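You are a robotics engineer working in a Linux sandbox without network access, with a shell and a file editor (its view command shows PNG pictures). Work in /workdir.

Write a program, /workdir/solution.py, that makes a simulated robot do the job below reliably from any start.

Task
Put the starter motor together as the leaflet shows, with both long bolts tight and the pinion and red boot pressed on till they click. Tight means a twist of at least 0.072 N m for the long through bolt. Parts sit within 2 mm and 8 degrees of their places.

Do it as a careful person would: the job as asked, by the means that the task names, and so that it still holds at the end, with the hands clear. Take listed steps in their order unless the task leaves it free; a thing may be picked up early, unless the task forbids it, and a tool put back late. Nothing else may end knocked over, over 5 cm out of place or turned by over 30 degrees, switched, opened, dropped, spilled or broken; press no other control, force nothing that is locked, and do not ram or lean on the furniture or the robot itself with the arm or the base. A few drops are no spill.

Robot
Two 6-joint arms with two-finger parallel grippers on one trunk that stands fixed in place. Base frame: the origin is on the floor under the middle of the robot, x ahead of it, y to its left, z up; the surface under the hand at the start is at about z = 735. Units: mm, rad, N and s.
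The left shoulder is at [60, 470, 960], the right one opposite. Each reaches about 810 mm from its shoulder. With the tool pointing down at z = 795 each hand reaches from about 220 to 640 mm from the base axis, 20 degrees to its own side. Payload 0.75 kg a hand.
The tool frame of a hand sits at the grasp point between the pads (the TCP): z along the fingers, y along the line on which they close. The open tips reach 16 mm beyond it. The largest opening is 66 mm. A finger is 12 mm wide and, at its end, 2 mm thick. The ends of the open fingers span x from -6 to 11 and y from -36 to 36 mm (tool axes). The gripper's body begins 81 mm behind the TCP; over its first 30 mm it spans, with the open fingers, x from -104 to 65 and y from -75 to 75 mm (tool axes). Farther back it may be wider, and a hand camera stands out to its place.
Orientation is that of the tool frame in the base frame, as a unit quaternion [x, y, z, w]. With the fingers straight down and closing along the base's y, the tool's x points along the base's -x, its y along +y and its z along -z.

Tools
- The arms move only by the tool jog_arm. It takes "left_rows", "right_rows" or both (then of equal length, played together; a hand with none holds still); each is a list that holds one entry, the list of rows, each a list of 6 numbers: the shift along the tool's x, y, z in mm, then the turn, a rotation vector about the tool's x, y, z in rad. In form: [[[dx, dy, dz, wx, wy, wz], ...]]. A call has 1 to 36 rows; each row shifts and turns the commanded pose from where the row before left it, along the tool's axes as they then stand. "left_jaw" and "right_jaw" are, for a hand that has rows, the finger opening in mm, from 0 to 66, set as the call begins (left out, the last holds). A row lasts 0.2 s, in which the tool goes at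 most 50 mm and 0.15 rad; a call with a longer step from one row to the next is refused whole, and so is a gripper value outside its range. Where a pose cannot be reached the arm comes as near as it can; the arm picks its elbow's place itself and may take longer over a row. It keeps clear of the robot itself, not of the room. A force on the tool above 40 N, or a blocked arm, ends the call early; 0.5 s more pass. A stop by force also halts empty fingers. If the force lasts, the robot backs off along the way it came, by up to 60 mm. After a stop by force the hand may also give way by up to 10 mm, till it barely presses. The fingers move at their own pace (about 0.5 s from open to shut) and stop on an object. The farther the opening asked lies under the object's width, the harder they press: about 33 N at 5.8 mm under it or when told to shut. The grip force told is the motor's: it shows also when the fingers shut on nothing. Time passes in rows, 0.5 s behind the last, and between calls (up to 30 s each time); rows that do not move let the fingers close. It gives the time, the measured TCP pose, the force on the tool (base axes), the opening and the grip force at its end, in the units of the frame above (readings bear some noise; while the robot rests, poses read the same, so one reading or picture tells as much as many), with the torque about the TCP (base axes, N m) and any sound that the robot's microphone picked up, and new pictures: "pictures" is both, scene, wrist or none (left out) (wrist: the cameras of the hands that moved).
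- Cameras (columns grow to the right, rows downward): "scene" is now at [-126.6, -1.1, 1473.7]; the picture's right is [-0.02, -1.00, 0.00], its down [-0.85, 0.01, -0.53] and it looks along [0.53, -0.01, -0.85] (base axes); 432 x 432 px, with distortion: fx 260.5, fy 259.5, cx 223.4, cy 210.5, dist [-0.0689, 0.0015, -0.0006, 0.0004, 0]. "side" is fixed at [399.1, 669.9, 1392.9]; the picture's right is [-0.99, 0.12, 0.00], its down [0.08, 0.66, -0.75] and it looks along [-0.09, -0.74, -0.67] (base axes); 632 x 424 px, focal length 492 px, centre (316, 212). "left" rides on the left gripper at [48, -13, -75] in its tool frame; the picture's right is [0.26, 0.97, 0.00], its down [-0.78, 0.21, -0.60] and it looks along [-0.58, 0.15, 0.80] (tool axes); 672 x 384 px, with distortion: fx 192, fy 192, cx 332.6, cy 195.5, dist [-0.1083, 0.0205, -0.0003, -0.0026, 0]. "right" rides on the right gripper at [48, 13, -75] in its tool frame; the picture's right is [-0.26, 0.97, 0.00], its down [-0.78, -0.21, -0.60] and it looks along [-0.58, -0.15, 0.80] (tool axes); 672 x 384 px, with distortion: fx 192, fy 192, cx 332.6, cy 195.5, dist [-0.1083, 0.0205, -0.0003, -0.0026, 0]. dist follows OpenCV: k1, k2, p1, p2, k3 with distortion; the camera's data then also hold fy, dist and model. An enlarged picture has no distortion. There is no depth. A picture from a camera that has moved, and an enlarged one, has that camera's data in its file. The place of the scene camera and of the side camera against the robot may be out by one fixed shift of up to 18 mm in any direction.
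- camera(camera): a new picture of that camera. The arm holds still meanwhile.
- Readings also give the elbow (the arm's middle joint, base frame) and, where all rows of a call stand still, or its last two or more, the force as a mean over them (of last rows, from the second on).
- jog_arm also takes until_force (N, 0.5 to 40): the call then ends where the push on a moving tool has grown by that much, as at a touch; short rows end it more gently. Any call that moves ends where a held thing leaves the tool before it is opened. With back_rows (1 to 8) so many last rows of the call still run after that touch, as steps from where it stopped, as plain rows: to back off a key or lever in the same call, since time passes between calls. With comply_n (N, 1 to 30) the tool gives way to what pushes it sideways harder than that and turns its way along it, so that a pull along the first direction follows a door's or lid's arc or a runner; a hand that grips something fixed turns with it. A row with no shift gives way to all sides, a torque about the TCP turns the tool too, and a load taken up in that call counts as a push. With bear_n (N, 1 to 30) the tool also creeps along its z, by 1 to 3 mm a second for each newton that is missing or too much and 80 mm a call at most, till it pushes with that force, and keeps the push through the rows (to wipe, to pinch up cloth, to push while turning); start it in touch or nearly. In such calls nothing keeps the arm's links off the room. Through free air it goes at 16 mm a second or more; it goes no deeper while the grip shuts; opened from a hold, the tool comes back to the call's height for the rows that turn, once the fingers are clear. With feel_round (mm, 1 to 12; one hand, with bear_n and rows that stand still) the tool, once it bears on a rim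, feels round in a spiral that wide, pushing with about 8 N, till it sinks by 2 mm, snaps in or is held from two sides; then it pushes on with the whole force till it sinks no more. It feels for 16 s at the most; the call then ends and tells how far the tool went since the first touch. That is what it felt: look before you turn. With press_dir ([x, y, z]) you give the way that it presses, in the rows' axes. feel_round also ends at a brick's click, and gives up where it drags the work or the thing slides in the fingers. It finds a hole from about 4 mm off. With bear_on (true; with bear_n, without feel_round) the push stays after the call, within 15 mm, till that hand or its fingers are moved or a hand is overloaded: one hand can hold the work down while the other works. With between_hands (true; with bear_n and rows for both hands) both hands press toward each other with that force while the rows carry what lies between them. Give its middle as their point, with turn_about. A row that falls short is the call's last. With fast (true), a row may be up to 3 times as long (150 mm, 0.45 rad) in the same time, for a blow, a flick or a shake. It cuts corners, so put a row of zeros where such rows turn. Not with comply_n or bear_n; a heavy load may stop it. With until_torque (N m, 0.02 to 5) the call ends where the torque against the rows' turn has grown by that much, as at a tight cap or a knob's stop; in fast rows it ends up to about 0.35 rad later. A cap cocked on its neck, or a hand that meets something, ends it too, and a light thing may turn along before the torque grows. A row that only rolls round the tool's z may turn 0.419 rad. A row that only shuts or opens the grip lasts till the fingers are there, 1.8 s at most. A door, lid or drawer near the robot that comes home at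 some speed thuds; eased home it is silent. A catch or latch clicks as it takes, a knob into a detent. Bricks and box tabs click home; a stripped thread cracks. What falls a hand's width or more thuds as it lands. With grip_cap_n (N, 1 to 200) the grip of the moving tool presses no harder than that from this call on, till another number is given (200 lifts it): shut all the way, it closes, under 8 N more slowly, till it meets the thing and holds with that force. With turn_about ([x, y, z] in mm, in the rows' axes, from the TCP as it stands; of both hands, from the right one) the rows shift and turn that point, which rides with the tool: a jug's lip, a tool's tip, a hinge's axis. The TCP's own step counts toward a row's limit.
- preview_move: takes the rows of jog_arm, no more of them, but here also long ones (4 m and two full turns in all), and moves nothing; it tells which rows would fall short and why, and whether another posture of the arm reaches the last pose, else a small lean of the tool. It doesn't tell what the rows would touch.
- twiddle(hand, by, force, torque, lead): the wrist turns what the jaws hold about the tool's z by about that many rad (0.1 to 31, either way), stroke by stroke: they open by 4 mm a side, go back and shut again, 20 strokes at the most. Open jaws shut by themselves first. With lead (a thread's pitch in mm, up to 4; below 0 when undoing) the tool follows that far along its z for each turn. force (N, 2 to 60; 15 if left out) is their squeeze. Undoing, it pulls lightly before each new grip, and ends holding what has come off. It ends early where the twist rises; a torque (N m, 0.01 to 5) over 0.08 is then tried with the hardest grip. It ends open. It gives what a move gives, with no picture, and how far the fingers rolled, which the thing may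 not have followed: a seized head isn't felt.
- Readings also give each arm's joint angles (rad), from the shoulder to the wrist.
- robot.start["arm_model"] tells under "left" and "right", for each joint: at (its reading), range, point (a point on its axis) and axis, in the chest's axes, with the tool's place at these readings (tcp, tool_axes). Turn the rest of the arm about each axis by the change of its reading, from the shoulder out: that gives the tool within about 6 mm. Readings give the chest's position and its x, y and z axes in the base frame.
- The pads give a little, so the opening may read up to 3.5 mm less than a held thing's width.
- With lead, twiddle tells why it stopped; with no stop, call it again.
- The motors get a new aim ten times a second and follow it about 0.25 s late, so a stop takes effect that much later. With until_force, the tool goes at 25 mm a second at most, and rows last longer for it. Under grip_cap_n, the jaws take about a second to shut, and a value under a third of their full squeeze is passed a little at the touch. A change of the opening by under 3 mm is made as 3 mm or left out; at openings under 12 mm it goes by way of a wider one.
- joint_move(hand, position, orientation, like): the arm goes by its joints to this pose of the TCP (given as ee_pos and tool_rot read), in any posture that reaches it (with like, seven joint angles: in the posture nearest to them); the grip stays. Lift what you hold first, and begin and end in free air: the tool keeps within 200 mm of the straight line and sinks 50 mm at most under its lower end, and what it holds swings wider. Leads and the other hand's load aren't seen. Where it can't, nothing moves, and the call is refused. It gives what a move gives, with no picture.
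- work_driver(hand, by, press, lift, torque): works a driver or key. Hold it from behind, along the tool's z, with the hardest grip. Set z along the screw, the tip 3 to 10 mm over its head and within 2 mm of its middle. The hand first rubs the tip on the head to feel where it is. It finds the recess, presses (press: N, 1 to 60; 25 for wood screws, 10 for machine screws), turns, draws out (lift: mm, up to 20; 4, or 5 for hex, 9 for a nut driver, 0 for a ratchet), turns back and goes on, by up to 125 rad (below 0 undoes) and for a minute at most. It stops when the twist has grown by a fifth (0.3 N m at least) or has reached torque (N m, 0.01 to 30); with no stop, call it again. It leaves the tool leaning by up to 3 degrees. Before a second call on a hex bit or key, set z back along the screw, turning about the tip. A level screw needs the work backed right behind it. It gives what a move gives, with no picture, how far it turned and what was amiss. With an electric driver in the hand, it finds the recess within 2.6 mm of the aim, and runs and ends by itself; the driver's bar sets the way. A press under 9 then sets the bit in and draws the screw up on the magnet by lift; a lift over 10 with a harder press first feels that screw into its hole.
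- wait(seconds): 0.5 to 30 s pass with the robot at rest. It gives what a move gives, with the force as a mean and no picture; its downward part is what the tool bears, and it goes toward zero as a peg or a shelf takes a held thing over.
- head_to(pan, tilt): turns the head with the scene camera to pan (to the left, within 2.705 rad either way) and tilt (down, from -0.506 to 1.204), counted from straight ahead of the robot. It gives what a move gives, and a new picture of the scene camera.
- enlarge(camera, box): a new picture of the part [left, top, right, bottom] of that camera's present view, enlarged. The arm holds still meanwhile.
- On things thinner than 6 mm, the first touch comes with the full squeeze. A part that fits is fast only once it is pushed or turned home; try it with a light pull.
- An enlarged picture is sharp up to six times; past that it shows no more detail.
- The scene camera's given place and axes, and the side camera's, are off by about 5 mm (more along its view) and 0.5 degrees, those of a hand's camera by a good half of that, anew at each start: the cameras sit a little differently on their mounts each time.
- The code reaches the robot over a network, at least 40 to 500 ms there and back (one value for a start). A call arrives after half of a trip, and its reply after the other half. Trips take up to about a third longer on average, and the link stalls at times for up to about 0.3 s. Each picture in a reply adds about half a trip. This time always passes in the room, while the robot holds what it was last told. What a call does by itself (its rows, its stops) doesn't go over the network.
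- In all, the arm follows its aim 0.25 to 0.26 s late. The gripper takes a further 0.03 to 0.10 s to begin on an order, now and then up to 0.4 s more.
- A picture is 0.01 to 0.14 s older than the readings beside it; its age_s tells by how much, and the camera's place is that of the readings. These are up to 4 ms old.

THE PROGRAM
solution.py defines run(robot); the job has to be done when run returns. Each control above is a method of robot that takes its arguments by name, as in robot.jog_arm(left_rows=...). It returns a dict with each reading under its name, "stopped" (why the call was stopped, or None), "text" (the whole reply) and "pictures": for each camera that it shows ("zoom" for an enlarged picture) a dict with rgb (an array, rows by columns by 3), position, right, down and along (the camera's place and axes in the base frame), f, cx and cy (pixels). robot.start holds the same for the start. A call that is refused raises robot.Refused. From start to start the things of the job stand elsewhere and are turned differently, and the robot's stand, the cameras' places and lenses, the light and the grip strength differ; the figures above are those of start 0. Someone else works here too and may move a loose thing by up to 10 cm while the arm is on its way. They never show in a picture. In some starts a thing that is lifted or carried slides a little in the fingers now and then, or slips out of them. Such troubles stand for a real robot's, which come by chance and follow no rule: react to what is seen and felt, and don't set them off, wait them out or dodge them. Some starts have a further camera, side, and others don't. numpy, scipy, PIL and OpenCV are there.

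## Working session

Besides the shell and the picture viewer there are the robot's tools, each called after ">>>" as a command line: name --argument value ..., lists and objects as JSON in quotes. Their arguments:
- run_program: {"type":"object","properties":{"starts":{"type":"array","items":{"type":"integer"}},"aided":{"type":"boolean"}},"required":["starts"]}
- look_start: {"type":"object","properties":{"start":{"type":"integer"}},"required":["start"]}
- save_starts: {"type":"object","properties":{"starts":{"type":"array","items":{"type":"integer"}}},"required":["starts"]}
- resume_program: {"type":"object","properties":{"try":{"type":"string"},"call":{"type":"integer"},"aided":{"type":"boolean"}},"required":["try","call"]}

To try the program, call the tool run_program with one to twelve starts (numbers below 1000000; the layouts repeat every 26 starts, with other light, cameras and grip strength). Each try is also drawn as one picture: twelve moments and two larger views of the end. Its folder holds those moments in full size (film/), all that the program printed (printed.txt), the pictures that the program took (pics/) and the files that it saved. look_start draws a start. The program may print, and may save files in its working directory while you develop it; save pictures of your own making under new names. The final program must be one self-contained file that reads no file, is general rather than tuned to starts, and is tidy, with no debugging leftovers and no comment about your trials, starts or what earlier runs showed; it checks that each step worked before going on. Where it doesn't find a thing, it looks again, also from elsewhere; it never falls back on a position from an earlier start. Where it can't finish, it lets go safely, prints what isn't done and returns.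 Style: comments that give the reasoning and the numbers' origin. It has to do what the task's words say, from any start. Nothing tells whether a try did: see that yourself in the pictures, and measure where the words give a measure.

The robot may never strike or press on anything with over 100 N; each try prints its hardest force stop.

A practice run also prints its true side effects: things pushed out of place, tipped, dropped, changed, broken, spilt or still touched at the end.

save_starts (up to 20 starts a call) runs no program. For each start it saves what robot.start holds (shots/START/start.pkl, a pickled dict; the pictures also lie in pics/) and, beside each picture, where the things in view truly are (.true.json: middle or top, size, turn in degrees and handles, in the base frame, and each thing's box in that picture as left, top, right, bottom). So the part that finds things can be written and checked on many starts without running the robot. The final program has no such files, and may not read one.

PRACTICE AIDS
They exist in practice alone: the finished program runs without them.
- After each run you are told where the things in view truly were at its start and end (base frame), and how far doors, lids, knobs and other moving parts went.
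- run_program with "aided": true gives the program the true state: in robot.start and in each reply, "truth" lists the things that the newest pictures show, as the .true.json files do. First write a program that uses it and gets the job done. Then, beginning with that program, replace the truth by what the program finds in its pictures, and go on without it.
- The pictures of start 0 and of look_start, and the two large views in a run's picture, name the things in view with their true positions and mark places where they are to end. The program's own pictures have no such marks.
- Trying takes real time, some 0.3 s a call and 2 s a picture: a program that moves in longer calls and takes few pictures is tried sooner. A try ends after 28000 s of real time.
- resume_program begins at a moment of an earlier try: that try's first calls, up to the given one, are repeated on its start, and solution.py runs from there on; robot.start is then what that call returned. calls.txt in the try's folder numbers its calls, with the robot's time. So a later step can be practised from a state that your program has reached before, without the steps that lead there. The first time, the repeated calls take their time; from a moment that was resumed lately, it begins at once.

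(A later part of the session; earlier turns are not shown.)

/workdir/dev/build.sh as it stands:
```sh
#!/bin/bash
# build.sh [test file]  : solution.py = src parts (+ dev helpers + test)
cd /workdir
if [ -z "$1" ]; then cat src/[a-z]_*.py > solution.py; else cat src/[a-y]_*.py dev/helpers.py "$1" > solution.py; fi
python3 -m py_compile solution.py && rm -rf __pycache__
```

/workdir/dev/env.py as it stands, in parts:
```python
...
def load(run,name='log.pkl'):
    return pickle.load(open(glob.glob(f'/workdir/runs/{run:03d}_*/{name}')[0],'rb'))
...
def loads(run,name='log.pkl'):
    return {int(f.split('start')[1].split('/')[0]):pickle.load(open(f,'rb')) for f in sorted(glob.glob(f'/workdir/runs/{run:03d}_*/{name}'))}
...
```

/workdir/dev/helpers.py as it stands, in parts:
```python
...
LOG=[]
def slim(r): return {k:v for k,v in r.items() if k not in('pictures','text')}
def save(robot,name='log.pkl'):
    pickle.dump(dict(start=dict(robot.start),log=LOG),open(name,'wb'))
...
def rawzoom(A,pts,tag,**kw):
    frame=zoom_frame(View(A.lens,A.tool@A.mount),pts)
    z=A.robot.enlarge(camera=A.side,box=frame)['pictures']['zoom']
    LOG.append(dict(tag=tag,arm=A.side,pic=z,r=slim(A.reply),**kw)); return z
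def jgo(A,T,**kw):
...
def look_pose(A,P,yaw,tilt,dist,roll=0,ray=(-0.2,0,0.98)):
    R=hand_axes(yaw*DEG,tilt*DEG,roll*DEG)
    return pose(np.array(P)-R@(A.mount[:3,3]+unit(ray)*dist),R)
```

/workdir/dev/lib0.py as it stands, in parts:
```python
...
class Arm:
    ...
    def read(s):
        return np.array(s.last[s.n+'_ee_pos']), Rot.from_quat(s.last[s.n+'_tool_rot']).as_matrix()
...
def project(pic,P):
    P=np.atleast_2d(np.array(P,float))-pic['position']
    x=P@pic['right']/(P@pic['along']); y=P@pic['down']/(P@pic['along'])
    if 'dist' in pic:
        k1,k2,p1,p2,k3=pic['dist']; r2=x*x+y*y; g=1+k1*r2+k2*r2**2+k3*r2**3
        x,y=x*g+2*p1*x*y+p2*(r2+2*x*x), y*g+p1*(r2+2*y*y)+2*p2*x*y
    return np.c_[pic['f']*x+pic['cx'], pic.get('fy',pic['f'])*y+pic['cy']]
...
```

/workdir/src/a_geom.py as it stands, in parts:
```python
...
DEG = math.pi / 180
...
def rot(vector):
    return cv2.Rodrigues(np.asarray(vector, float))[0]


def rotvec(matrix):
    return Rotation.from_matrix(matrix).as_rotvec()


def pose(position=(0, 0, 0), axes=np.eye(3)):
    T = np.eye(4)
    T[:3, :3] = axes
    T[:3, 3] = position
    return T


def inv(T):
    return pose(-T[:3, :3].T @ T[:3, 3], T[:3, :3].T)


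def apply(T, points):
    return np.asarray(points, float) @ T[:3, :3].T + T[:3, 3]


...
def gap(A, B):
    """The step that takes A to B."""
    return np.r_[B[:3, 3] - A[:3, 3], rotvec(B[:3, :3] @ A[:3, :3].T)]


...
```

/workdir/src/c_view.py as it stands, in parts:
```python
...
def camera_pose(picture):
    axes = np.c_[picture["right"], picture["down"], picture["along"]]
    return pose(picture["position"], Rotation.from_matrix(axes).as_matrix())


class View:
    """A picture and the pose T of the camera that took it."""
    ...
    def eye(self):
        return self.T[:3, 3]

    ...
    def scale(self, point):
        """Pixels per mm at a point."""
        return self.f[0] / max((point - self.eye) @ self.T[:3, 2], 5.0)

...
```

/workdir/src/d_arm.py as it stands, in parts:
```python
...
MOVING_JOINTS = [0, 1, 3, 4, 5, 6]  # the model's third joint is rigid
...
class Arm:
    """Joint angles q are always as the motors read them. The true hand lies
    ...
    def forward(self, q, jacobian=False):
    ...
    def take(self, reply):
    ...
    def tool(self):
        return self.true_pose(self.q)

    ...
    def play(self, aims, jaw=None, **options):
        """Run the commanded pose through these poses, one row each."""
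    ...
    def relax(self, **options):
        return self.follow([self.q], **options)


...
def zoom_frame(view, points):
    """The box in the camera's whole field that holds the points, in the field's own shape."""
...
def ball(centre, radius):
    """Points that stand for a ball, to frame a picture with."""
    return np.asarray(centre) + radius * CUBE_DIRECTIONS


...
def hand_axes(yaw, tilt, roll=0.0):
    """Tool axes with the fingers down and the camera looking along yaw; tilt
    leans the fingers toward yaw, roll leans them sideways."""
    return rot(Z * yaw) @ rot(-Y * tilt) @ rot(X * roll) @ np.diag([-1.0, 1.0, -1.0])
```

```bash
cd /workdir && cat > dev/t3.py <<'E'
def run(robot):
    L=Arm(robot,'left'); R=Arm(robot,'right')
    for A in(L,R): A.learn=lambda *a:None
    R.errors[:6]=np.array([-.9,-.4,.5,2.2,-.2,-4.9])*DEG; L.errors[:6]=np.array([-.9,-.3,.4,2.6,-.9,3.3])*DEG
    park={A:pose([330,A.sign*380,1000],hand_axes(0,0)) for A in(L,R)}
    jgo(L,park[L])
    def visit(A,P,rad,tag,views,tiles=()):
        for yaw,tilt,dist in views:
            T=look_pose(A,P,yaw,tilt,dist)
            if not jgo(A,T): continue
            A.relax(); e=gap(T,A.tool)[:3]
            if np.abs(e).max()>12: print('BAD',tag,e); save(robot); raise Exception
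            rawzoom(A,ball(P,rad),tag)
            for t in tiles: rawzoom(A,ball(np.array(P)+t,20),tag+'_tile')
    A=R; P=np.array([412,-30,757])
    jgo(R,pose([400,-100,900],hand_axes(0,0))); jgo(R,look_pose(R,P,20,0,135)); R.relax()
    q=R.q.copy(); C=np.array([0,-12,4,0,-3,0])*1e-3; B=np.array([3,21,7,3,7,3])*1e-3
    frame=zoom_frame(View(A.lens,A.tool@A.mount),ball(P,22))
    for i in range(14):
        A.play([A.forward(q+C-B-0.01)]*3+[A.forward(q+C+B)]*3+[A.forward(q+C)])
        LOG.append(dict(tag='rep',arm='right',pic=robot.enlarge(camera='right',box=frame)['pictures']['zoom'],r=slim(A.reply)))
        if i%2: A.take(robot.wait(seconds=0.5))
        else: A.play([A.aim]*2)
        LOG.append(dict(tag='rep2',arm='right',pic=robot.enlarge(camera='right',box=frame)['pictures']['zoom'],r=slim(A.reply)))
    jgo(R,pose([400,-200,900],hand_axes(0,0)))
    # own fingers at several openings
    for A in(L,R):
        for w in (66,40,20,0):
            A.play([A.aim]*4,jaw=w)
            LOG.append(dict(tag='own_full',arm=A.side,pic=robot.camera(camera=A.side)['pictures'][A.side],r=slim(A.reply)))
            for y in ([0] if w<30 else [-w/2,w/2]):
                rawzoom(A,ball(apply(A.tool,[0,y,6]),16),'own')
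        A.play([A.aim]*3,jaw=66)
    jgo(R,park[R])
    jgo(L,pose([330,100,900],hand_axes(-0.5,0)))
    visit(L,[355,145,757],26,'holder',[(-40,-12,125),(0,35,140),(-50,35,140),(-100,20,140)])
    visit(L,[355,225,754],32,'ring',[(-40,-12,135),(-50,30,150)])
    jgo(L,pose([330,300,900],hand_axes(-0.3,0)))
    visit(L,[356,310,770],42,'housing',[(0,-12,170),(0,10,170),(0,40,180)])
    jgo(L,pose([380,260,900],hand_axes(-0.3,0)))
    visit(L,[515,226,795],54,'armature',[(-10,50,170),(-40,55,170)],[(0,0,-30),(0,0,0),(0,0,30)])
    visit(L,[507,285,741],10,'brush',[(-10,40,140)])
    jgo(L,pose([420,260,940],hand_axes(-0.3,0)))
    visit(L,[515,226,830],25,'armature',[(-10,-12,170),(-10,20,160)])
    jgo(L,pose([400,260,940],hand_axes(-0.3,0))); jgo(L,park[L])
    jgo(R,pose([420,-160,890],hand_axes(0.5,0)))
    for yaw,tilt in[(40,0),(20,35),(70,35)]:
        jgo(R,look_pose(R,[484,-100,751],yaw,tilt,135)); R.relax()
        LOG.append(dict(tag='brush_full',arm='right',pic=robot.camera(camera='right')['pictures']['right'],r=slim(R.reply)))
        rawzoom(R,ball([484,-100,751],12),'brush')
    # the right hand seen from the left one
    jgo(R,pose([380,-150,900],hand_axes(0.5,0)))
    for yawR in (0,90,180,45):
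        jgo(L,pose([350,200,960],hand_axes(-1.0,0.5)))
        jgo(R,pose([350,-70,900],hand_axes(yawR*DEG,0)),jaw=30); R.relax()
        c=apply(R.tool,[0,0,-40])
        jgo(L,look_pose(L,c,-90,70,250)); L.relax()
        for tag,pts in(('other',ball(c,75)),('other_tip',ball(apply(R.tool,[0,0,-5]),30)),('other_far',ball(c+[0,0,70],170))):
            rawzoom(L,pts,tag,other=slim(R.reply))
    jgo(L,park[L])
    save(robot)
E
dev/build.sh dev/t3.py
```

```text
(no output)
```

>>> run_program --starts '[0]'

```text
start 0: the program ran to its end; ended at 295 s after 192 calls; force stops 0; side effects: none; picture: runs/012_start0/film.png
truly, at the start (base frame, mm): starter end bracket middle [412.0, -30.0, 756.0], turned -90.0 degrees; ball bearing middle [355.0, 70.0, 756.0], turned -90.0 degrees; brown brush holder middle [355.0, 145.0, 758.0], turned -90.0 degrees; carbon brush middle [484.0, -100.0, 751.0], turned 160.0 degrees; carbon brush middle [507.0, 285.0, 741.0], turned 46.0 degrees; starter armature middle [515.0, 226.0, 795.0], turned 148.0 degrees; red seal ring middle [355.0, 225.0, 754.0], turned -90.0 degrees; black magnet housing middle [356.0, 310.0, 763.0], turned -54.0 degrees; brass shim middle [355.0, -125.0, 754.0], turned -90.0 degrees; starter nose cover middle [393.0, -205.0, 756.0], turned 12.0 degrees; long through bolt middle [485.0, -235.0, 782.0], turned -90.0 degrees; long through bolt middle [485.0, -285.0, 782.0], turned -90.0 degrees; steel pinion middle [557.0, 29.0, 741.0], turned 46.0 degrees; red terminal boot middle [323.0, 73.0, 752.0], turned -171.0 degrees; starter parts board middle [385.0, -30.0, 765.0], turned -90.0 degrees; green cross screwdriver middle [280.0, -180.0, 760.0], turned -90.0 degrees
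truly, at the end (base frame, mm): starter end bracket middle [412.0, -30.0, 756.0], turned -90.0 degrees; ball bearing middle [355.0, 70.0, 756.0], turned -90.0 degrees; brown brush holder middle [355.0, 145.0, 758.0], turned -90.0 degrees; carbon brush middle [484.0, -100.0, 751.0], turned 160.0 degrees; carbon brush middle [507.0, 285.0, 741.0], turned 46.0 degrees; starter armature middle [515.0, 226.0, 795.0], turned 148.0 degrees; red seal ring middle [355.0, 225.0, 754.0], turned -90.0 degrees; black magnet housing middle [322.0, 310.0, 763.0], turned -74.0 degrees; brass shim middle [355.0, -125.0, 754.0], turned -90.0 degrees; starter nose cover middle [393.0, -205.0, 756.0], turned 12.0 degrees; long through bolt middle [485.0, -235.0, 782.0], turned -90.0 degrees; long through bolt middle [485.0, -285.0, 782.0], turned -90.0 degrees; steel pinion middle [557.0, 29.0, 741.0], turned 46.0 degrees; red terminal boot middle [323.0, 73.0, 753.0], turned -9.0 degrees; starter parts board middle [385.0, -30.0, 765.0], turned -90.0 degrees; green cross screwdriver middle [280.0, -180.0, 760.0], turned -90.0 degrees
skip [353.01 168.39 820.33] [ 0.79  0.28  2.27  1.77  0.07 -1.95]
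```

```bash
cd /workdir && cat > /tmp/s.py <<'E'
exec(open('/workdir/dev/env.py').read())
D=load(12)
class Rb: pass
rb=Rb(); rb.start=D['start']; A=Arm(rb,'right')
P=np.array([412,-30,760.]); ref=None
for e in D['log'][:28]:
    v=View(e['pic']); g=cv2.cvtColor(v.rgb,cv2.COLOR_RGB2GRAY).astype(np.float32)
    qa=np.array(e['r']['right_joint angles'])[MOVING_JOINTS]; A.take(e['r'])
    if ref is None: ref=(v,g,v.project(P),qa,A.read,camera_pose(e['pic']))
    W=np.eye(2,3,dtype=np.float32); _,W=cv2.findTransformECC(ref[1],g,W,cv2.MOTION_EUCLIDEAN,(3,100,1e-6),None,5)
    true=W@np.r_[ref[2],1]-ref[2]; s=v.scale(P)
    pc=v.project(P)-ref[2]
    mnt=inv(A.forward(ref[3]))@ref[5]; pj=View(e['pic'],A.forward(qa)@mnt).project(P)-ref[2]
    pr=View(e['pic'],A.read@inv(ref[4])@ref[5]).project(P)-ref[2]
    print(e['tag'],'true',true/s,'%.1f'%(W[1,0]*1e3),'cam',(pc-true)/s,'jo',(pj-true)/s,'rd',(pr-true)/s,'dq',((qa-ref[3])*1e3).round(0),'rot',gap(ref[5],v.T)[3:].round(4)*1e3,gap(ref[4],A.read)[:3])
for i,e in enumerate(D['log']):
    if i>27: print(i,e['tag'],e['arm'][0],end=' | ')
E
python3 /tmp/s.py
```

```text
rep true [ 0. -0.] -0.0 cam [-0.  0.] jo [0. 0.] rd [-0.  0.] dq [0. 0. 0. 0. 0. 0.] rot [0. 0. 0.] [0. 0. 0.]
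rep2 true [-0.28 -0.41] 1.6 cam [-0.04  0.09] jo [0.19 0.18] rd [0.09 0.06] dq [ 0.  0. -2.  0.  2.  0.] rot [ 1.  -0.7 -0.1] [0.2 0.2 0.5]
rep true [1.81 0.26] 1.8 cam [-0.08 -0.04] jo [-0.36 -0.96] rd [0.05 0.13] dq [-2. -6.  5.  0.  2. -3.] rot [-2.4  2.8  1.8] [-0.2 -1.6  0.6]
rep2 true [1.74 0.24] 1.9 cam [-0.04 -0.08] jo [ 0.17 -0.35] rd [0.03 0.04] dq [-2. -6.  7.  0.  2. -3.] rot [-2.2  2.5  2. ] [-0.1 -1.5  0.6]
rep true [-0.34 -1.64] 3.6 cam [0.07 0.17] jo [0.69 0.16] rd [0.14 0.4 ] dq [ -3.  -9.  12.   3. -10.  -7.] rot [ 9.2 -2.7  4.7] [0.8 0.  1.4]
rep2 true [-0.23 -1.37] 5.4 cam [0.01 0.1 ] jo [ 0.22 -0.48] rd [-0.06 -0.06] dq [ -3.  -9.  12.   3. -12.  -7.] rot [ 8.8 -2.4  4.9] [0.9 0.1 1.2]
rep true [1.1  1.94] -3.5 cam [0.15 0.13] jo [-0.02 -0.42] rd [-0.02  0.17] dq [ 0. -6. 12.  1. -3.  2.] rot [-1.7  3.5 -1.9] [-1.4 -1.1 -1. ]
rep2 true [0.82 1.54] -3.7 cam [0.12 0.19] jo [-0.2  -0.61] rd [0.08 0.06] dq [ 0. -6. 10.  1. -3.  2.] rot [-0.8  2.6 -1.9] [-1.1 -0.9 -0.7]
rep true [0.51 0.89] -4.7 cam [-0.01  0.02] jo [ 0.52 -0.96] rd [0.1  0.22] dq [ -2.  -6.  14.   1. -10.   2.] rot [ 2.5  0.1 -1.7] [-0.7 -0.7 -1.4]
rep2 true [0.49 0.85] -4.8 cam [-0.02  0.03] jo [ 1.   -0.33] rd [0.03 0.14] dq [ -2.  -6.  16.   1. -10.   2.] rot [ 2.7  0.  -1.6] [-0.6 -0.6 -1.4]
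rep true [1.7  0.63] -2.2 cam [-0.32  0.06] jo [-0.08 -0.34] rd [-0.18  0.29] dq [-2. -2.  9.  0. -5.  0.] rot [-1.2  2.4 -1.2] [-0.2 -1.4 -1.8]
rep2 true [1.42 0.25] -1.4 cam [-0.35  0.11] jo [ 0.1 -0.2] rd [-0.09  0.23] dq [-2. -2.  7.  0. -3.  0.] rot [-0.2  1.8 -1.2] [ 0.  -1.2 -1.4]
rep true [1.14 1.08] -3.4 cam [-0.25  0.04] jo [ 0.62 -0.5 ] rd [-0.13  0.14] dq [-2.  5. -2.  0.  4.  2.] rot [-4.3  4.2 -2.2] [-0.3 -0.7 -2.5]
rep2 true [0.86 0.69] -3.7 cam [-0.29  0.12] jo [ 0.44 -0.7 ] rd [-0.04 -0.14] dq [-2.  5. -4.  0.  4.  2.] rot [-3.2  3.5 -2.2] [ 0.1 -0.6 -1.9]
rep true [ 0.93 -1.3 ] 2.6 cam [-0.42 -0.07] jo [-0.45 -0.38] rd [-0.1   0.03] dq [-3.  5. -9.  1.  4. -3.] rot [ 0.6  1.8 -1.1] [ 1.7 -0.6 -1.5]
rep2 true [ 0.86 -1.27] 2.9 cam [-0.38 -0.03] jo [-0.29 -0.19] rd [-0.19 -0.2 ] dq [-3.  5. -7.  1.  2. -3.] rot [ 0.7  1.6 -0.9] [ 1.8 -0.5 -1.5]
rep true [0.33 0.13] -0.8 cam [-1.16  0.37] jo [-0.49 -1.69] rd [-0.93 -0.03] dq [ -2.   8. -11.   0.   2.   0.] rot [ 1.   0.6 -0.3] [ 0.6  0.8 -3. ]
rep2 true [0.46 0.25] -1.7 cam [-1.16  0.29] jo [-0.3  -1.02] rd [-0.64  0.09] dq [-2.  8. -4.  0. -5.  0.] rot [ 0.8  0.8 -0.3] [ 0.7  0.4 -4.4]
rep true [-0.21 -0.34] 3.5 cam [-0.33  0.03] jo [ 0.7  -0.88] rd [0.19 0.26] dq [-2.  1. -2.  0.  0. -1.] rot [ 1.8 -0.4  1.9] [ 0.3  0.1 -1. ]
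rep2 true [-0.19 -0.36] 3.6 cam [-0.27  0.05] jo [ 0.32 -1.22] rd [-0.12  0.06] dq [-2.  1. -2.  0. -2. -1.] rot [ 2.  -0.4  1.9] [ 0.5  0.3 -1. ]
rep true [1.06 2.44] 0.4 cam [-0.25  0.29] jo [ 0.13 -0.69] rd [-0.1   0.41] dq [ 0. -2. 12.  0. -7. -1.] rot [-2.2  3.3  1.9] [-1.7 -0.8 -3.2]
rep2 true [0.8  2.06] 0.2 cam [-0.17  0.24] jo [-0.06 -0.91] rd [-0.01  0.34] dq [ 0. -2. 10.  0. -7. -1.] rot [-1.4  2.5  2. ] [-1.4 -0.6 -2.7]
rep true [-0.31  1.62] 0.1 cam [-0.37  0.68] jo [ 0.23 -0.62] rd [-0.32  0.11] dq [  0.   1.   9.   1. -12.  -3.] rot [2.3 0.4 5. ] [-0.8  0.7 -3.7]
rep2 true [-0.11  1.75] -0.1 cam [-0.43  0.64] jo [ 0.11 -0.73] rd [-0.23  0.31] dq [  0.   0.  10.   1. -12.  -3.] rot [1.9 0.8 4.9] [-1.   0.4 -4.1]
rep true [ 0.68 -1.35] -2.1 cam [-0.22 -0.18] jo [ 0.2  -0.92] rd [-0.2  -0.26] dq [-5. -2.  3.  3. -5. -1.] rot [ 5.   1.2 -2.9] [ 1.7 -0.6 -0.4]
rep2 true [ 0.52 -1.39] -2.4 cam [-0.21 -0.11] jo [ 0.14 -1.17] rd [-0.14 -0.24] dq [-5. -2.  2.  3. -5. -1.] rot [ 5.3  0.8 -2.6] [ 1.7 -0.5 -0.3]
rep true [1.01 0.32] -0.8 cam [-0.58  0.32] jo [0.04 0.03] rd [-0.05  0.58] dq [ -2.  -4.  17.   1. -16.  -3.] rot [ 4.7 -0.8  1.6] [-0.1 -1.  -3.1]
rep2 true [1.17 0.41] -1.4 cam [-0.51  0.29] jo [ 0.19 -0.46] rd [-0.29  0.4 ] dq [ -3.  -4.  19.   1. -19.  -3.] rot [ 4.5 -0.5  1.5] [ 0.  -0.9 -3.6]
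28 own_full l | 29 own l | 30 own l | 31 own_full l | 32 own l | 33 own l | 34 own_full l | 35 own l | 36 own_full l | 37 own l | 38 own_full r | 39 own r | 40 own r | 41 own_full r | 42 own r | 43 own r | 44 own_full r | 45 own r | 46 own_full r | 47 own r | 48 holder l | 49 holder l | 50 holder l | 51 ring l | 52 ring l | 53 housing l | 54 housing l | 55 housing l | 56 armature l | 57 armature_tile l | 58 armature_tile l | 59 armature_tile l | 60 armature l | 61 armature_tile l | 62 armature_tile l | 63 armature_tile l | 64 brush l | 65 armature l | 66 armature l | 67 brush_full r | 68 brush r | 69 brush_full r | 70 brush r | 71 brush_full r | 72 brush r | 73 other l | 74 other_tip l | 75 other_far l | 76 other l | 77 other_tip l | 78 other_far l | 79 other l | 80 other_tip l | 81 other_far l | 82 other l | 83 other_tip l | 84 other_far l | 
```

```bash
cd /workdir && cat > dev/t2.py <<'E'
def rows_of(A,aims):
    path=[A.aim]+aims; A.aim=aims[-1]
    return [[[*map(float,s[:3,3]),*map(float,rotvec(s[:3,:3]))] for s in (inv(a)@b for a,b in zip(path,path[1:]))]]
def run(robot):
    L=Arm(robot,'left'); R=Arm(robot,'right')
    for A in(L,R): A.learn=lambda *a:None
    C=np.array([0,-12,4,0,-3,0])*1e-3; B=np.array([3,21,7,3,7,3])*1e-3; W=np.array([1,0,0,1,1,1])
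    for A in (L,R): jgo(A,pose([330,A.sign*300,950],hand_axes(0,0)))
    for A in (L,R): jgo(A,pose([400,A.sign*150,900],hand_axes(0,0))); A.q0=A.q.copy()
    def do(tag,es,**kw):
        r=robot.jog_arm(**{A.side+'_rows':rows_of(A,[A.forward(A.q0+C+e) for e in es]) for A in(L,R)},**kw)
        for A in(L,R): A.take(r)
        LOG.append(dict(tag=tag,left=L.q-L.q0,right=R.q-R.q0,J=[A.forward(A.q,True)[1] for A in(L,R)],t=r['clock']))
    z=np.zeros(6); lo=-B-0.01
    def ramp(a,b,n): return [a+(b-a)*(k+1)/n for k in range(n)]
    n=10
    for i in range(n): do('tiny',[z+1e-5*(i%2)])
    for i in range(n): do('tiny8',[z+1e-5*(k%2) for k in range(8)])
    for i in range(n): do('small',[z+1e-3*(i%2)])
    for i in range(n): do('big_norelax',[lo]*3+[B]*3)
    for i in range(n): do('big_tinylast',[lo]*3+[B-1e-4]*2+[B])
    for i in range(n): do('big_ease',[lo]*3+[B-.012,B-.006,B-.003,B-.001,B])
    for i in range(n): do('ramp',ramp(B,lo,6)+ramp(lo,B,12))
    for i in range(n): do('ramp_relax',ramp(z,lo,4)+ramp(lo,B,12)+[B]+ramp(B,z,6))
    for i in range(n): do('wrist',[lo*W]*3+[B*W]*3+[z])
    for i in range(n):
        do('x',[lo]*3); do('x',[B-.006]*2); do('twocall',[B])
    for i in range(n):
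        do('x',[lo]*3); do('x',[B-.012]*2); do('x',[B-.006]); do('threecall',[B])
    save(robot)
E
dev/build.sh dev/t2.py
```

```text
(no output)
```

>>> run_program --starts '[2]'

```text
start 2: the program ran to its end; ended at 292 s after 164 calls; force stops 0; side effects: none; picture: runs/013_start2/film.png
truly, at the start (base frame, mm): starter end bracket middle [412.0, 20.0, 756.0], turned -90.0 degrees; ball bearing middle [355.0, 120.0, 756.0], turned -90.0 degrees; brown brush holder middle [355.0, 195.0, 758.0], turned -90.0 degrees; carbon brush middle [554.0, -65.0, 741.0], turned 45.0 degrees; carbon brush middle [314.0, 347.0, 741.0], turned -153.0 degrees; starter armature middle [477.0, 304.0, 795.0], turned 65.0 degrees; red seal ring middle [355.0, 275.0, 754.0], turned -90.0 degrees; black magnet housing middle [437.0, 206.0, 773.0], turned 78.0 degrees; brass shim middle [355.0, -75.0, 754.0], turned -90.0 degrees; starter nose cover middle [365.0, -150.0, 756.0], turned -90.0 degrees; long through bolt middle [485.0, -185.0, 782.0], turned -90.0 degrees; long through bolt middle [485.0, -235.0, 782.0], turned -90.0 degrees; steel pinion middle [458.0, -67.0, 751.0], turned -17.0 degrees; red terminal boot middle [442.0, -120.0, 752.0], turned -167.0 degrees; green cross screwdriver middle [280.0, -130.0, 760.0], turned -90.0 degrees; starter parts board middle [385.0, 20.0, 765.0], turned -90.0 degrees
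truly, at the end (base frame, mm): starter end bracket middle [412.0, 20.0, 756.0], turned -90.0 degrees; ball bearing middle [355.0, 120.0, 756.0], turned -90.0 degrees; brown brush holder middle [355.0, 195.0, 758.0], turned -90.0 degrees; carbon brush middle [554.0, -65.0, 741.0], turned 45.0 degrees; carbon brush middle [314.0, 347.0, 741.0], turned -153.0 degrees; starter armature middle [477.0, 304.0, 795.0], turned 65.0 degrees; red seal ring middle [355.0, 275.0, 754.0], turned -90.0 degrees; black magnet housing middle [437.0, 206.0, 773.0], turned 78.0 degrees; brass shim middle [355.0, -75.0, 754.0], turned -90.0 degrees; starter nose cover middle [365.0, -150.0, 756.0], turned -90.0 degrees; long through bolt middle [485.0, -185.0, 782.0], turned -90.0 degrees; long through bolt middle [485.0, -235.0, 782.0], turned -90.0 degrees; steel pinion middle [458.0, -67.0, 751.0], turned -17.0 degrees; red terminal boot middle [442.0, -120.0, 752.0], turned -167.0 degrees; green cross screwdriver middle [280.0, -130.0, 760.0], turned -90.0 degrees; starter parts board middle [385.0, 20.0, 765.0], turned -90.0 degrees
```

```bash
cd /workdir && cat > /tmp/s.py <<'E'
exec(open('/workdir/dev/env.py').read())
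D=load(13)['log']
for tag in dict.fromkeys(e['tag'] for e in D):
    if tag=='x': continue
    for k,a in enumerate(('left','right')):
        q=np.array([e[a] for e in D if e['tag']==tag])[1:]; J=[e for e in D if e['tag']==tag][0]['J'][k]
        print('%-13s'%tag,a[0],'mean',(q.mean(0)*1e3).round(0),'sd',(q.std(0)*1e3).round(1),'cart',((q@J.T).std(0)*[1,1,1,1e3,1e3,1e3]).round(1))
E
python3 /tmp/s.py
```

```text
tiny          l mean [-3.  1. -0.  7.  1. -4.] sd [0.3 0.4 0.9 0.5 0.4 0.8] cart [0.1 0.2 0.1 0.  0.6 0.9]
tiny          r mean [ 0. -0.  1. -0. -1.  2.] sd [0.1 0.6 1.1 0.  0.4 0.1] cart [0.2 0.1 0.  0.  0.  0. ]
tiny8         l mean [-3. -2.  2.  6. -0. -4.] sd [0.2 1.  0.9 1.4 1.2 0.6] cart [0.2 0.1 0.3 0.  1.9 0.9]
tiny8         r mean [ 0. -5.  6. -0. -5.  2.] sd [0.2 1.3 0.7 0.5 0.8 0.6] cart [0.  0.1 0.5 1.  1.  0.6]
small         l mean [-1. -5.  5.  3. -3.  0.] sd [0.1 0.2 0.1 0.  0.2 0.1] cart [0.  0.  0.1 0.  0.  0. ]
small         r mean [ 1. -8.  5.  0. -2.  1.] sd [0.1 0.6 0.8 0.  1.3 0.6] cart [0.2 0.1 0.2 1.  1.  0.6]
big_norelax   l mean [-0. -1.  1.  5.  4. -3.] sd [2.  3.3 6.7 1.4 6.3 3.9] cart [0.8 0.9 1.9 2.6 2.6 2.8]
big_norelax   r mean [-2. -6.  6.  3. -1. -4.] sd [3.8 2.6 4.4 2.7 3.3 5.1] cart [1.2 1.2 0.8 2.1 2.1 2.1]
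big_tinylast  l mean [-1. -6.  6.  5.  2. -5.] sd [2.3 3.9 5.7 1.6 3.3 2.7] cart [1.1 0.9 0.7 1.5 1.3 0.8]
big_tinylast  r mean [-1. -2.  3.  0.  1.  3.] sd [2.5 3.3 4.2 1.6 3.5 2.8] cart [0.9 1.  1.3 1.6 1.7 0.8]
big_ease      l mean [ 1. -7.  7.  5.  1. -3.] sd [1.  2.1 2.  1.6 2.5 2.1] cart [0.5 0.7 0.9 2.7 2.2 2.4]
big_ease      r mean [-1. -5.  8.  1. -1.  2.] sd [1.1 1.5 2.4 2.1 3.7 2.4] cart [0.7 0.7 0.6 3.7 3.1 2.6]
ramp          l mean [ 6. -1. -0.  5.  1.  2.] sd [2.9 2.4 2.2 1.6 2.2 3.9] cart [0.8 0.9 0.8 2.1 1.3 1.6]
ramp          r mean [ 1. -0.  2.  0.  3.  2.] sd [1.3 3.5 3.8 1.7 2.5 2.9] cart [0.5 0.6 0.8 2.3 1.6 2.1]
ramp_relax    l mean [ 13.  11. -12.   2.   6.  18.] sd [1.6 3.4 3.2 1.4 1.6 3.5] cart [0.5 0.9 0.9 1.8 1.8 1.9]
ramp_relax    r mean [  7.  10. -11.  -2.   8.   5.] sd [1.4 3.  5.4 1.5 2.7 2.1] cart [0.8 1.1 0.4 0.8 2.4 2.3]
wrist         l mean [ 15.  14. -18.   2.   5.  21.] sd [1.8 0.3 1.3 1.9 2.8 2.7] cart [0.6 0.6 0.3 2.5 1.9 2.1]
wrist         r mean [  6.  11. -20.   0.   7.   1.] sd [0.9 0.6 1.2 1.6 3.3 3. ] cart [0.6 0.5 0.4 3.3 2.1 2.3]
twocall       l mean [ 13.  18. -21.   3.  10.  19.] sd [1.2 2.3 5.3 1.2 4.2 3.2] cart [0.5 0.9 1.1 1.9 1.  2.3]
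twocall       r mean [  5.  15. -21.   1.  10.   1.] sd [1.7 2.2 2.8 2.2 2.8 3.6] cart [0.5 0.6 0.7 2.3 2.3 2.9]
threecall     l mean [ 12.  16. -20.   4.   9.  18.] sd [1.8 1.9 3.5 2.3 3.9 2.9] cart [0.6 0.6 0.5 2.8 1.6 1.9]
threecall     r mean [  4.  11. -16.   2.   9.   2.] sd [1.  2.3 3.  1.7 2.3 2.1] cart [0.7 0.8 0.7 2.3 2.3 1.6]
```

```bash
cd /workdir && cat > dev/t2.py <<'E'
def run(robot):
    L=Arm(robot,'left'); R=Arm(robot,'right')
    for A in(L,R): A.learn=lambda *a:None
    for A in (L,R): jgo(A,pose([330,A.sign*300,950],hand_axes(0,0)))
    for A in (L,R): jgo(A,pose([400,A.sign*170,900],hand_axes(0,0)))
    def do(tag,rows,**kw):
        r=robot.jog_arm(left_rows=[rows],right_rows=[rows],**kw)
        for A in(L,R):
            A.take(r)
            for w in rows: A.aim=A.aim@pose(w[:3],rot(w[3:]))
        LOG.append(dict(tag=tag,left=gap(L.aim,L.read),right=gap(R.aim,R.read),t=r['clock']))
    s=1
    for d,n in((0.3,1),(0.6,1),(1,1),(1.5,1),(2,1),(3,1),(5,1),(0.5,6),(1,6)):
        s=-s
        do('x',[[0,s*4,0,0,0,0]]*2)
        for i in range(11): do(f'shift {d}x{n}',[[0,s*d,0,0,0,0]]*n)
        do('x',[[0,-s*(8+11*d*n)/2,0,0,0,0]]*2)
    for d,n in((.002,1),(.004,1),(.008,1),(.016,1),(.04,1)):
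        s=-s
        do('x',[[0,0,0,0,0,s*.02]])
        for i in range(11): do(f'roll {d}x{n}',[[0,0,0,0,0,s*d]]*n)
    do('r',[[0,0,0,0,0,0]])
    for d in([0,.04,0,0,0,0],[0,.14,0,0,0,0],[0,.004,0,0,0,0],[0,0,0,0,0,.0004],[0,0,0,0,0,.00004],[0,0,0,0,0,.00014]):
        for i in range(5): do(f'round {d}',[d]*36)
    save(robot)
E
dev/build.sh dev/t2.py
```

```text
(no output)
```

>>> run_program --starts '[2]'

```text
start 2: the program ran to its end; ended at 417 s after 212 calls; force stops 0; side effects: none; picture: runs/014_start2/film.png
truly, at the start (base frame, mm): starter end bracket middle [412.0, 20.0, 756.0], turned -90.0 degrees; ball bearing middle [355.0, 120.0, 756.0], turned -90.0 degrees; brown brush holder middle [355.0, 195.0, 758.0], turned -90.0 degrees; carbon brush middle [554.0, -65.0, 741.0], turned 45.0 degrees; carbon brush middle [314.0, 347.0, 741.0], turned -153.0 degrees; starter armature middle [477.0, 304.0, 795.0], turned 65.0 degrees; red seal ring middle [355.0, 275.0, 754.0], turned -90.0 degrees; black magnet housing middle [437.0, 206.0, 773.0], turned 78.0 degrees; brass shim middle [355.0, -75.0, 754.0], turned -90.0 degrees; starter nose cover middle [365.0, -150.0, 756.0], turned -90.0 degrees; long through bolt middle [485.0, -185.0, 782.0], turned -90.0 degrees; long through bolt middle [485.0, -235.0, 782.0], turned -90.0 degrees; steel pinion middle [458.0, -67.0, 751.0], turned -17.0 degrees; red terminal boot middle [442.0, -120.0, 752.0], turned -167.0 degrees; green cross screwdriver middle [280.0, -130.0, 760.0], turned -90.0 degrees; starter parts board middle [385.0, 20.0, 765.0], turned -90.0 degrees
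truly, at the end (base frame, mm): starter end bracket middle [412.0, 20.0, 756.0], turned -90.0 degrees; ball bearing middle [355.0, 120.0, 756.0], turned -90.0 degrees; brown brush holder middle [355.0, 195.0, 758.0], turned -90.0 degrees; carbon brush middle [554.0, -65.0, 741.0], turned 45.0 degrees; carbon brush middle [314.0, 347.0, 741.0], turned -153.0 degrees; starter armature middle [477.0, 304.0, 795.0], turned 65.0 degrees; red seal ring middle [355.0, 275.0, 754.0], turned -90.0 degrees; black magnet housing middle [437.0, 206.0, 773.0], turned 78.0 degrees; brass shim middle [355.0, -75.0, 754.0], turned -90.0 degrees; starter nose cover middle [365.0, -150.0, 756.0], turned -90.0 degrees; long through bolt middle [485.0, -185.0, 782.0], turned -90.0 degrees; long through bolt middle [485.0, -235.0, 782.0], turned -90.0 degrees; steel pinion middle [458.0, -67.0, 751.0], turned -17.0 degrees; red terminal boot middle [442.0, -120.0, 752.0], turned -167.0 degrees; green cross screwdriver middle [280.0, -130.0, 760.0], turned -90.0 degrees; starter parts board middle [385.0, 20.0, 765.0], turned -90.0 degrees
```

```bash
cd /workdir && cat > /tmp/s.py <<'E'
exec(open('/workdir/dev/env.py').read())
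D=load(14)['log']; k=np.array([1,1,1,1e3,1e3,1e3])
for tag in dict.fromkeys(e['tag'] for e in D):
    if tag=='x': continue
    q=[np.array([e[a] for e in D if e['tag']==tag])*k for a in('left','right')]
    if tag.startswith('r') and not tag.startswith('roll'): print('%-36s'%tag,q[0][-1].round(1),q[1][-1].round(1))
    else: print('%-14s'%tag,'sd of steps/sqrt2',(np.vstack([np.diff(x[1:],axis=0) for x in q]).std(0)/1.414).round(2))
E
python3 /tmp/s.py
```

```text
shift 0.3x1    sd of steps/sqrt2 [0.2  0.17 0.21 0.32 0.67 0.57]
shift 0.6x1    sd of steps/sqrt2 [0.18 0.32 0.33 0.8  0.67 0.88]
shift 1x1      sd of steps/sqrt2 [0.3  0.33 0.25 0.   0.32 0.  ]
shift 1.5x1    sd of steps/sqrt2 [0.37 0.37 0.29 0.67 0.32 0.47]
shift 2x1      sd of steps/sqrt2 [0.32 0.23 0.23 0.57 0.47 0.47]
shift 3x1      sd of steps/sqrt2 [0.34 0.26 0.29 0.67 0.47 0.  ]
shift 5x1      sd of steps/sqrt2 [0.37 0.33 0.39 0.65 0.57 0.57]
shift 0.5x6    sd of steps/sqrt2 [0.3  0.35 0.45 0.88 0.57 0.47]
shift 1x6      sd of steps/sqrt2 [0.53 0.25 0.49 0.71 0.47 0.  ]
roll 0.002x1   sd of steps/sqrt2 [0.14 0.09 0.1  0.67 0.48 2.38]
roll 0.004x1   sd of steps/sqrt2 [0.19 0.2  0.19 1.3  1.55 3.13]
roll 0.008x1   sd of steps/sqrt2 [0.39 0.38 0.09 1.32 1.93 3.55]
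roll 0.016x1   sd of steps/sqrt2 [0.22 0.18 0.08 1.05 1.43 1.95]
roll 0.04x1    sd of steps/sqrt2 [0.3  0.39 0.15 1.7  1.97 1.99]
r                                    [-1.1  1.2 -4.   5.4 10.9 10.9] [ 0.2  0.1  1.   3.6 -0.9  8. ]
round [0, 0.04, 0, 0, 0, 0]          [-3.2 -6.6 -1.3  2.7  7.4 10.9] [-2.1 -6.3  0.2  3.9  1.   6. ]
round [0, 0.14, 0, 0, 0, 0]          [ -5.8 -14.4  -6.    5.7  13.    0.7] [ -5.  -15.8   3.8   8.8  -5.9   4.1]
round [0, 0.004, 0, 0, 0, 0]         [ -6.  -14.6  -3.3   0.7   7.7   0.7] [ -4.4 -14.8   3.1   4.8  -5.2   6.1]
round [0, 0, 0, 0, 0, 0.0004]        [ -5.6 -14.2  -1.9  -3.2   6.3  13.5] [ -4.5 -14.1   1.2   1.3  -2.3  11. ]
round [0, 0, 0, 0, 0, 4e-05]         [ -5.2 -13.5  -0.4  -5.1   6.7  25. ] [ -4.4 -13.9   0.9  -0.6  -1.9  20.1]
round [0, 0, 0, 0, 0, 0.00014]       [ -5.8 -14.3  -0.8  -5.    6.7  15.3] [ -4.9 -14.3  -0.5   2.2   1.7  18.6]
```

```bash
cd /workdir && cat > /tmp/s.py <<'E'
exec(open('/workdir/dev/env.py').read())
D=load(14)['log']; k=np.array([1,1,1,1e3,1e3,1e3])
for tag in ('shift 0.6x1','shift 5x1','roll 0.002x1','roll 0.004x1','roll 0.016x1'):
    print(tag)
    for a in('left','right'):
        q=np.array([e[a] for e in D if e['tag']==tag])*k
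        for i in ((0,1,2) if 'shift' in tag else (3,4,5)): print(' ',a[0],i,q[:,i].round(1))
E
python3 /tmp/s.py
```

```text
shift 0.6x1
  l 0 [-2.  -1.9 -1.8 -1.9 -1.9 -1.7 -1.2 -1.7 -1.3 -1.6 -1.2]
  l 1 [-1.  -1.3 -0.6 -1.  -1.5 -1.7 -1.3 -1.4 -1.7 -0.7 -1. ]
  l 2 [ -9.6  -9.5 -10.2 -10.2 -10.2 -10.2  -9.5  -9.9  -9.7  -9.   -9. ]
  r 0 [-0.   0.3  0.4  0.5  0.4  0.2  0.3  0.4  0.2  0.3 -0. ]
  r 1 [-1.9 -1.7 -2.  -1.3 -1.6 -1.5 -1.9 -2.4 -2.1 -2.5 -2.6]
  r 2 [3.7 3.7 3.8 4.  4.1 3.9 3.9 3.8 3.5 3.6 2.3]
shift 5x1
  l 0 [-1.2 -0.2 -0.4 -0.6  0.3 -0.3 -0.2 -0.2 -1.2 -0.5 -0.5]
  l 1 [2.2 1.8 2.  2.4 2.3 2.1 2.7 2.3 1.7 1.1 2.1]
  l 2 [3.5 3.6 3.5 3.3 3.2 3.2 3.3 3.4 3.2 3.4 3.1]
  r 0 [-1.7 -1.  -0.3 -0.9 -0.7 -1.3 -0.7 -1.1 -0.5 -0.5 -0.9]
  r 1 [1.4 1.2 1.9 2.  1.4 1.8 1.3 1.4 1.3 1.7 1.6]
  r 2 [-9.  -9.2 -8.8 -8.8 -8.1 -8.1 -7.3 -7.3 -8.1 -6.6 -7.5]
roll 0.002x1
  l 3 [13.  13.  13.  13.  13.  13.  11.1 13.1 13.1 13.2 13.2]
  l 4 [18.7 18.7 18.7 16.7 16.6 16.6 16.6 16.6 16.5 18.6 18.5]
  l 5 [ 2.4  6.4  2.4  6.4  6.4  8.4 10.4 10.4 12.4  4.4  6.4]
  r 3 [3.2 3.2 5.2 5.2 5.2 3.2 3.2 3.2 3.2 3.2 3.2]
  r 4 [-3.6 -3.6 -3.6 -3.6 -3.6 -3.6 -3.6 -3.5 -3.5 -3.5 -3.5]
  r 5 [5.8 7.8 1.8 3.8 5.8 1.8 3.8 5.8 7.8 3.8 5.8]
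roll 0.004x1
  l 3 [12.9 10.9 10.8 10.8  8.7  8.7  6.7  6.6  4.6  4.5  4.5]
  l 4 [14.8 16.9 16.9 18.9 15.  15.  15.  15.1 17.1 17.1 17.1]
  l 5 [ -1.6  -3.6  -7.6  -5.6  -3.6  -1.6  -5.6  -5.6  -7.6 -11.6  -3.6]
  r 3 [3.1 3.1 1.2 5.1 1.1 1.1 3.2 1.1 3.1 3.1 1.1]
  r 4 [-3.6 -3.6 -1.6 -5.6 -1.6 -1.7 -3.6  0.3 -1.7 -1.7  0.3]
  r 5 [-4.2 -2.2 -6.2 -2.2 -4.2 -8.2  1.8 -4.2 -2.2 -6.2 -2.2]
roll 0.016x1
  l 3 [5.2 5.  4.9 4.7 4.6 6.4 4.3 6.2 6.1 4.  4. ]
  l 4 [16.7 16.8 16.9 15.  17.1 15.2 15.3 13.4 13.5 11.5  9.6]
  l 5 [-5.6 -7.6 -3.6 -1.6 -3.6 -3.6 -7.6 -1.6 -5.5 -1.6  0.5]
  r 3 [ 5.3  1.2  3.1 -0.8 -0.9 -0.9 -0.9 -1.  -1.1 -1.   0.9]
  r 4 [ 2.4 -1.5 -3.6  2.4  2.3  0.2  0.2  2.1  2.  -0.   0. ]
  r 5 [-0.2 -2.2 -2.2 -2.2  1.8  1.8  1.8 -0.2 -2.1 -4.1 -4.2]
```

```bash
cd /workdir && cat > /tmp/s.py <<'E'
exec(open('/workdir/dev/env.py').read())
from scipy.optimize import least_squares
DD=loads(11); RR=[]
for s in DD:
 D=DD[s]
 for a in('left','right'):
  R=[];
  for j in range(6):
    L=[e for e in D['log']][1:]
    q0,c1,c2,q1=[np.array([e[a][k][j] for e in L])*1e3 for k in('q0','c1','c2','q1')]; K=np.array([e['k'] for e in L])
    def f(x):
        o=x[1:][K]; q=q0; q=np.clip(q,c1+o-x[0],c1+o+x[0]); q=np.clip(q,c2+o-x[0],c2+o+x[0]); return q1-q
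    o=least_squares(f,np.r_[[3,20,6,2,5,3][j],np.zeros(6)+[0,10,-3,0,0,0][j]],loss='soft_l1'); R.append(o.fun)
  R=np.array(R).T; RR.append(np.array([e[a]['J']@r*[1e-3,1e-3,1e-3,1,1,1] for e,r in zip(L,R)]))
RR=np.array(RR)
for k in range(6): print(k,RR[:,K==k].reshape(-1,6).std(0))
print(np.histogram(RR[...,3:].ravel(),np.arange(-9,9.1,1))[0])
E
python3 /tmp/s.py
```

```text
0 [0.61 0.49 0.64 2.11 2.74 2.62]
1 [0.66 0.66 0.92 2.61 2.85 2.11]
2 [0.76 0.74 0.91 2.67 2.85 2.36]
3 [0.73 0.59 0.88 2.77 3.12 2.83]
4 [0.66 0.55 0.77 2.37 2.86 2.42]
5 [0.61 0.47 0.67 1.93 2.4  1.99]
[  3   5  13  29  56 124 187 271 304 331 253 184 115  60  36  11   5   1]
```

```bash
cd /workdir && cat > dev/t2.py <<'E'
def run(robot):
    L=Arm(robot,'left'); R=Arm(robot,'right')
    for A in(L,R): A.learn=lambda *a:None
    for A in (L,R): jgo(A,pose([330,A.sign*300,950],hand_axes(0,0)))
    for A in (L,R): jgo(A,pose([400,A.sign*170,900],hand_axes(0,0.3)))
    def do(tag,rows,**kw):
        r=robot.jog_arm(left_rows=[rows],right_rows=[[[w[0],-w[1],w[2],-w[3],w[4],-w[5]] for w in rows]],**kw)
        for A in(L,R): A.take(r)
        LOG.append(dict(tag=tag,left=gap(L.aim,L.read),right=gap(R.aim,R.read),t=r['clock']))
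    v=np.array([0,-20,24,0,0,0.]); back=[(-v).tolist()]; fwd=[(v/4).tolist()]*4; Z6=[[0]*6]
    w=[[0,0,0,.02,.02,.02],[0,0,0,-.02,-.02,-.02]]; wb=[w[1],w[0]]
    n=9
    for i in range(n): do('shift only',back+Z6+fwd)
    for i in range(n): do('turn then shift, one call',w+back+Z6+fwd)
    for i in range(n): do('x',w+back); do('turn then shift, two calls',fwd)
    for i in range(n): do('shift then turn',back+Z6+fwd+w)
    for i in range(n): do('shift then turn then 0.1mm',back+Z6+fwd+w+[[0,0,.1,0,0,0],[0,0,-.1,0,0,0]])
    for i in range(n): do('shift with tiny turn',back+Z6+fwd[:2]+[(v/4+[0,0,0,0,0,.0002]).tolist(),(v/4-[0,0,0,0,0,.0002]).tolist()])
    for i in range(n): do('shift with turn .001',back+Z6+fwd[:2]+[(v/4+[0,0,0,0,0,.001]).tolist(),(v/4-[0,0,0,0,0,.001]).tolist()])
    for i in range(n): do('shift with turn .004',back+Z6+fwd[:2]+[(v/4+[0,0,0,0,0,.004]).tolist(),(v/4-[0,0,0,0,0,.004]).tolist()])
    for i in range(n): do('big shift',back+Z6+[v.tolist()])
    for i in range(n): do('until',back+Z6+fwd,until_force=30)
    save(robot)
E
dev/build.sh dev/t2.py
```

```text
(no output)
```

>>> run_program --starts '[2]'

```text
start 2: the program ran to its end; ended at 203 s after 103 calls; force stops 0; side effects: none; picture: runs/015_start2/film.png
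truly, at the start (base frame, mm): starter end bracket middle [412.0, 20.0, 756.0], turned -90.0 degrees; ball bearing middle [355.0, 120.0, 756.0], turned -90.0 degrees; brown brush holder middle [355.0, 195.0, 758.0], turned -90.0 degrees; carbon brush middle [554.0, -65.0, 741.0], turned 45.0 degrees; carbon brush middle [314.0, 347.0, 741.0], turned -153.0 degrees; starter armature middle [477.0, 304.0, 795.0], turned 65.0 degrees; red seal ring middle [355.0, 275.0, 754.0], turned -90.0 degrees; black magnet housing middle [437.0, 206.0, 773.0], turned 78.0 degrees; brass shim middle [355.0, -75.0, 754.0], turned -90.0 degrees; starter nose cover middle [365.0, -150.0, 756.0], turned -90.0 degrees; long through bolt middle [485.0, -185.0, 782.0], turned -90.0 degrees; long through bolt middle [485.0, -235.0, 782.0], turned -90.0 degrees; steel pinion middle [458.0, -67.0, 751.0], turned -17.0 degrees; red terminal boot middle [442.0, -120.0, 752.0], turned -167.0 degrees; green cross screwdriver middle [280.0, -130.0, 760.0], turned -90.0 degrees; starter parts board middle [385.0, 20.0, 765.0], turned -90.0 degrees
truly, at the end (base frame, mm): starter end bracket middle [412.0, 20.0, 756.0], turned -90.0 degrees; ball bearing middle [355.0, 120.0, 756.0], turned -90.0 degrees; brown brush holder middle [355.0, 195.0, 758.0], turned -90.0 degrees; carbon brush middle [554.0, -65.0, 741.0], turned 45.0 degrees; carbon brush middle [314.0, 347.0, 741.0], turned -153.0 degrees; starter armature middle [477.0, 304.0, 795.0], turned 65.0 degrees; red seal ring middle [355.0, 275.0, 754.0], turned -90.0 degrees; black magnet housing middle [437.0, 206.0, 773.0], turned 78.0 degrees; brass shim middle [355.0, -75.0, 754.0], turned -90.0 degrees; starter nose cover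 middle [365.0, -150.0, 756.0], turned -90.0 degrees; long through bolt middle [485.0, -185.0, 782.0], turned -90.0 degrees; long through bolt middle [485.0, -235.0, 782.0], turned -90.0 degrees; steel pinion middle [458.0, -67.0, 751.0], turned -17.0 degrees; red terminal boot middle [442.0, -120.0, 752.0], turned -167.0 degrees; green cross screwdriver middle [280.0, -130.0, 760.0], turned -90.0 degrees; starter parts board middle [385.0, 20.0, 765.0], turned -90.0 degrees
```

```bash
cd /workdir && cat > /tmp/s.py <<'E'
exec(open('/workdir/dev/env.py').read())
D=load(15)['log']; k=np.array([1,1,1,1e3,1e3,1e3])
for tag in dict.fromkeys(e['tag'] for e in D):
    if tag=='x': continue
    q=[np.array([e[a] for e in D if e['tag']==tag])*k for a in('left','right')]
    print('%-30s'%tag,'sd',np.vstack([x[1:]-x[1:].mean(0) for x in q]).std(0).round(2),'mean l',q[0][1:].mean(0).round(1))
E
python3 /tmp/s.py
```

```text
shift only                     sd [0.44 0.53 0.47 0.92 2.14 0.14] mean l [-1.9  2.9  3.1  2.1  3.1  4.5]
turn then shift, one call      sd [0.33 0.5  0.62 1.92 2.29 1.94] mean l [-2.3  3.3  2.9 -2.1  3.3  3.8]
turn then shift, two calls     sd [0.67 0.44 0.63 1.82 1.62 2.15] mean l [-2.   2.9  3.1 -1.9  4.2  4.1]
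shift then turn                sd [0.45 0.64 0.42 1.84 1.87 1.8 ] mean l [-1.1  1.4  3.4 -8.3  1.1  1.1]
shift then turn then 0.1mm     sd [0.52 0.6  0.37 1.24 2.18 1.78] mean l [-1.   1.4  3.4 -6.3  0.6 -0.1]
shift with tiny turn           sd [0.54 0.38 0.57 0.51 0.68 0.7 ] mean l [-1.9  3.2  2.9 -3.1  1.5  2.1]
shift with turn .001           sd [0.41 0.33 0.61 0.   0.   0.  ] mean l [-2.2  3.2  3.  -3.8  0.8  3.6]
shift with turn .004           sd [0.38 0.42 0.38 0.   0.   0.  ] mean l [-2.2  3.2  3.  -3.8  0.8  3.6]
big shift                      sd [0.51 0.95 0.77 0.07 0.53 0.46] mean l [-2.8  3.5  3.1 -1.9  2.8  3.9]
until                          sd [0.46 0.39 0.56 0.   0.   0.  ] mean l [-2.7  3.2  3.2 -3.8  0.8  3.6]
```

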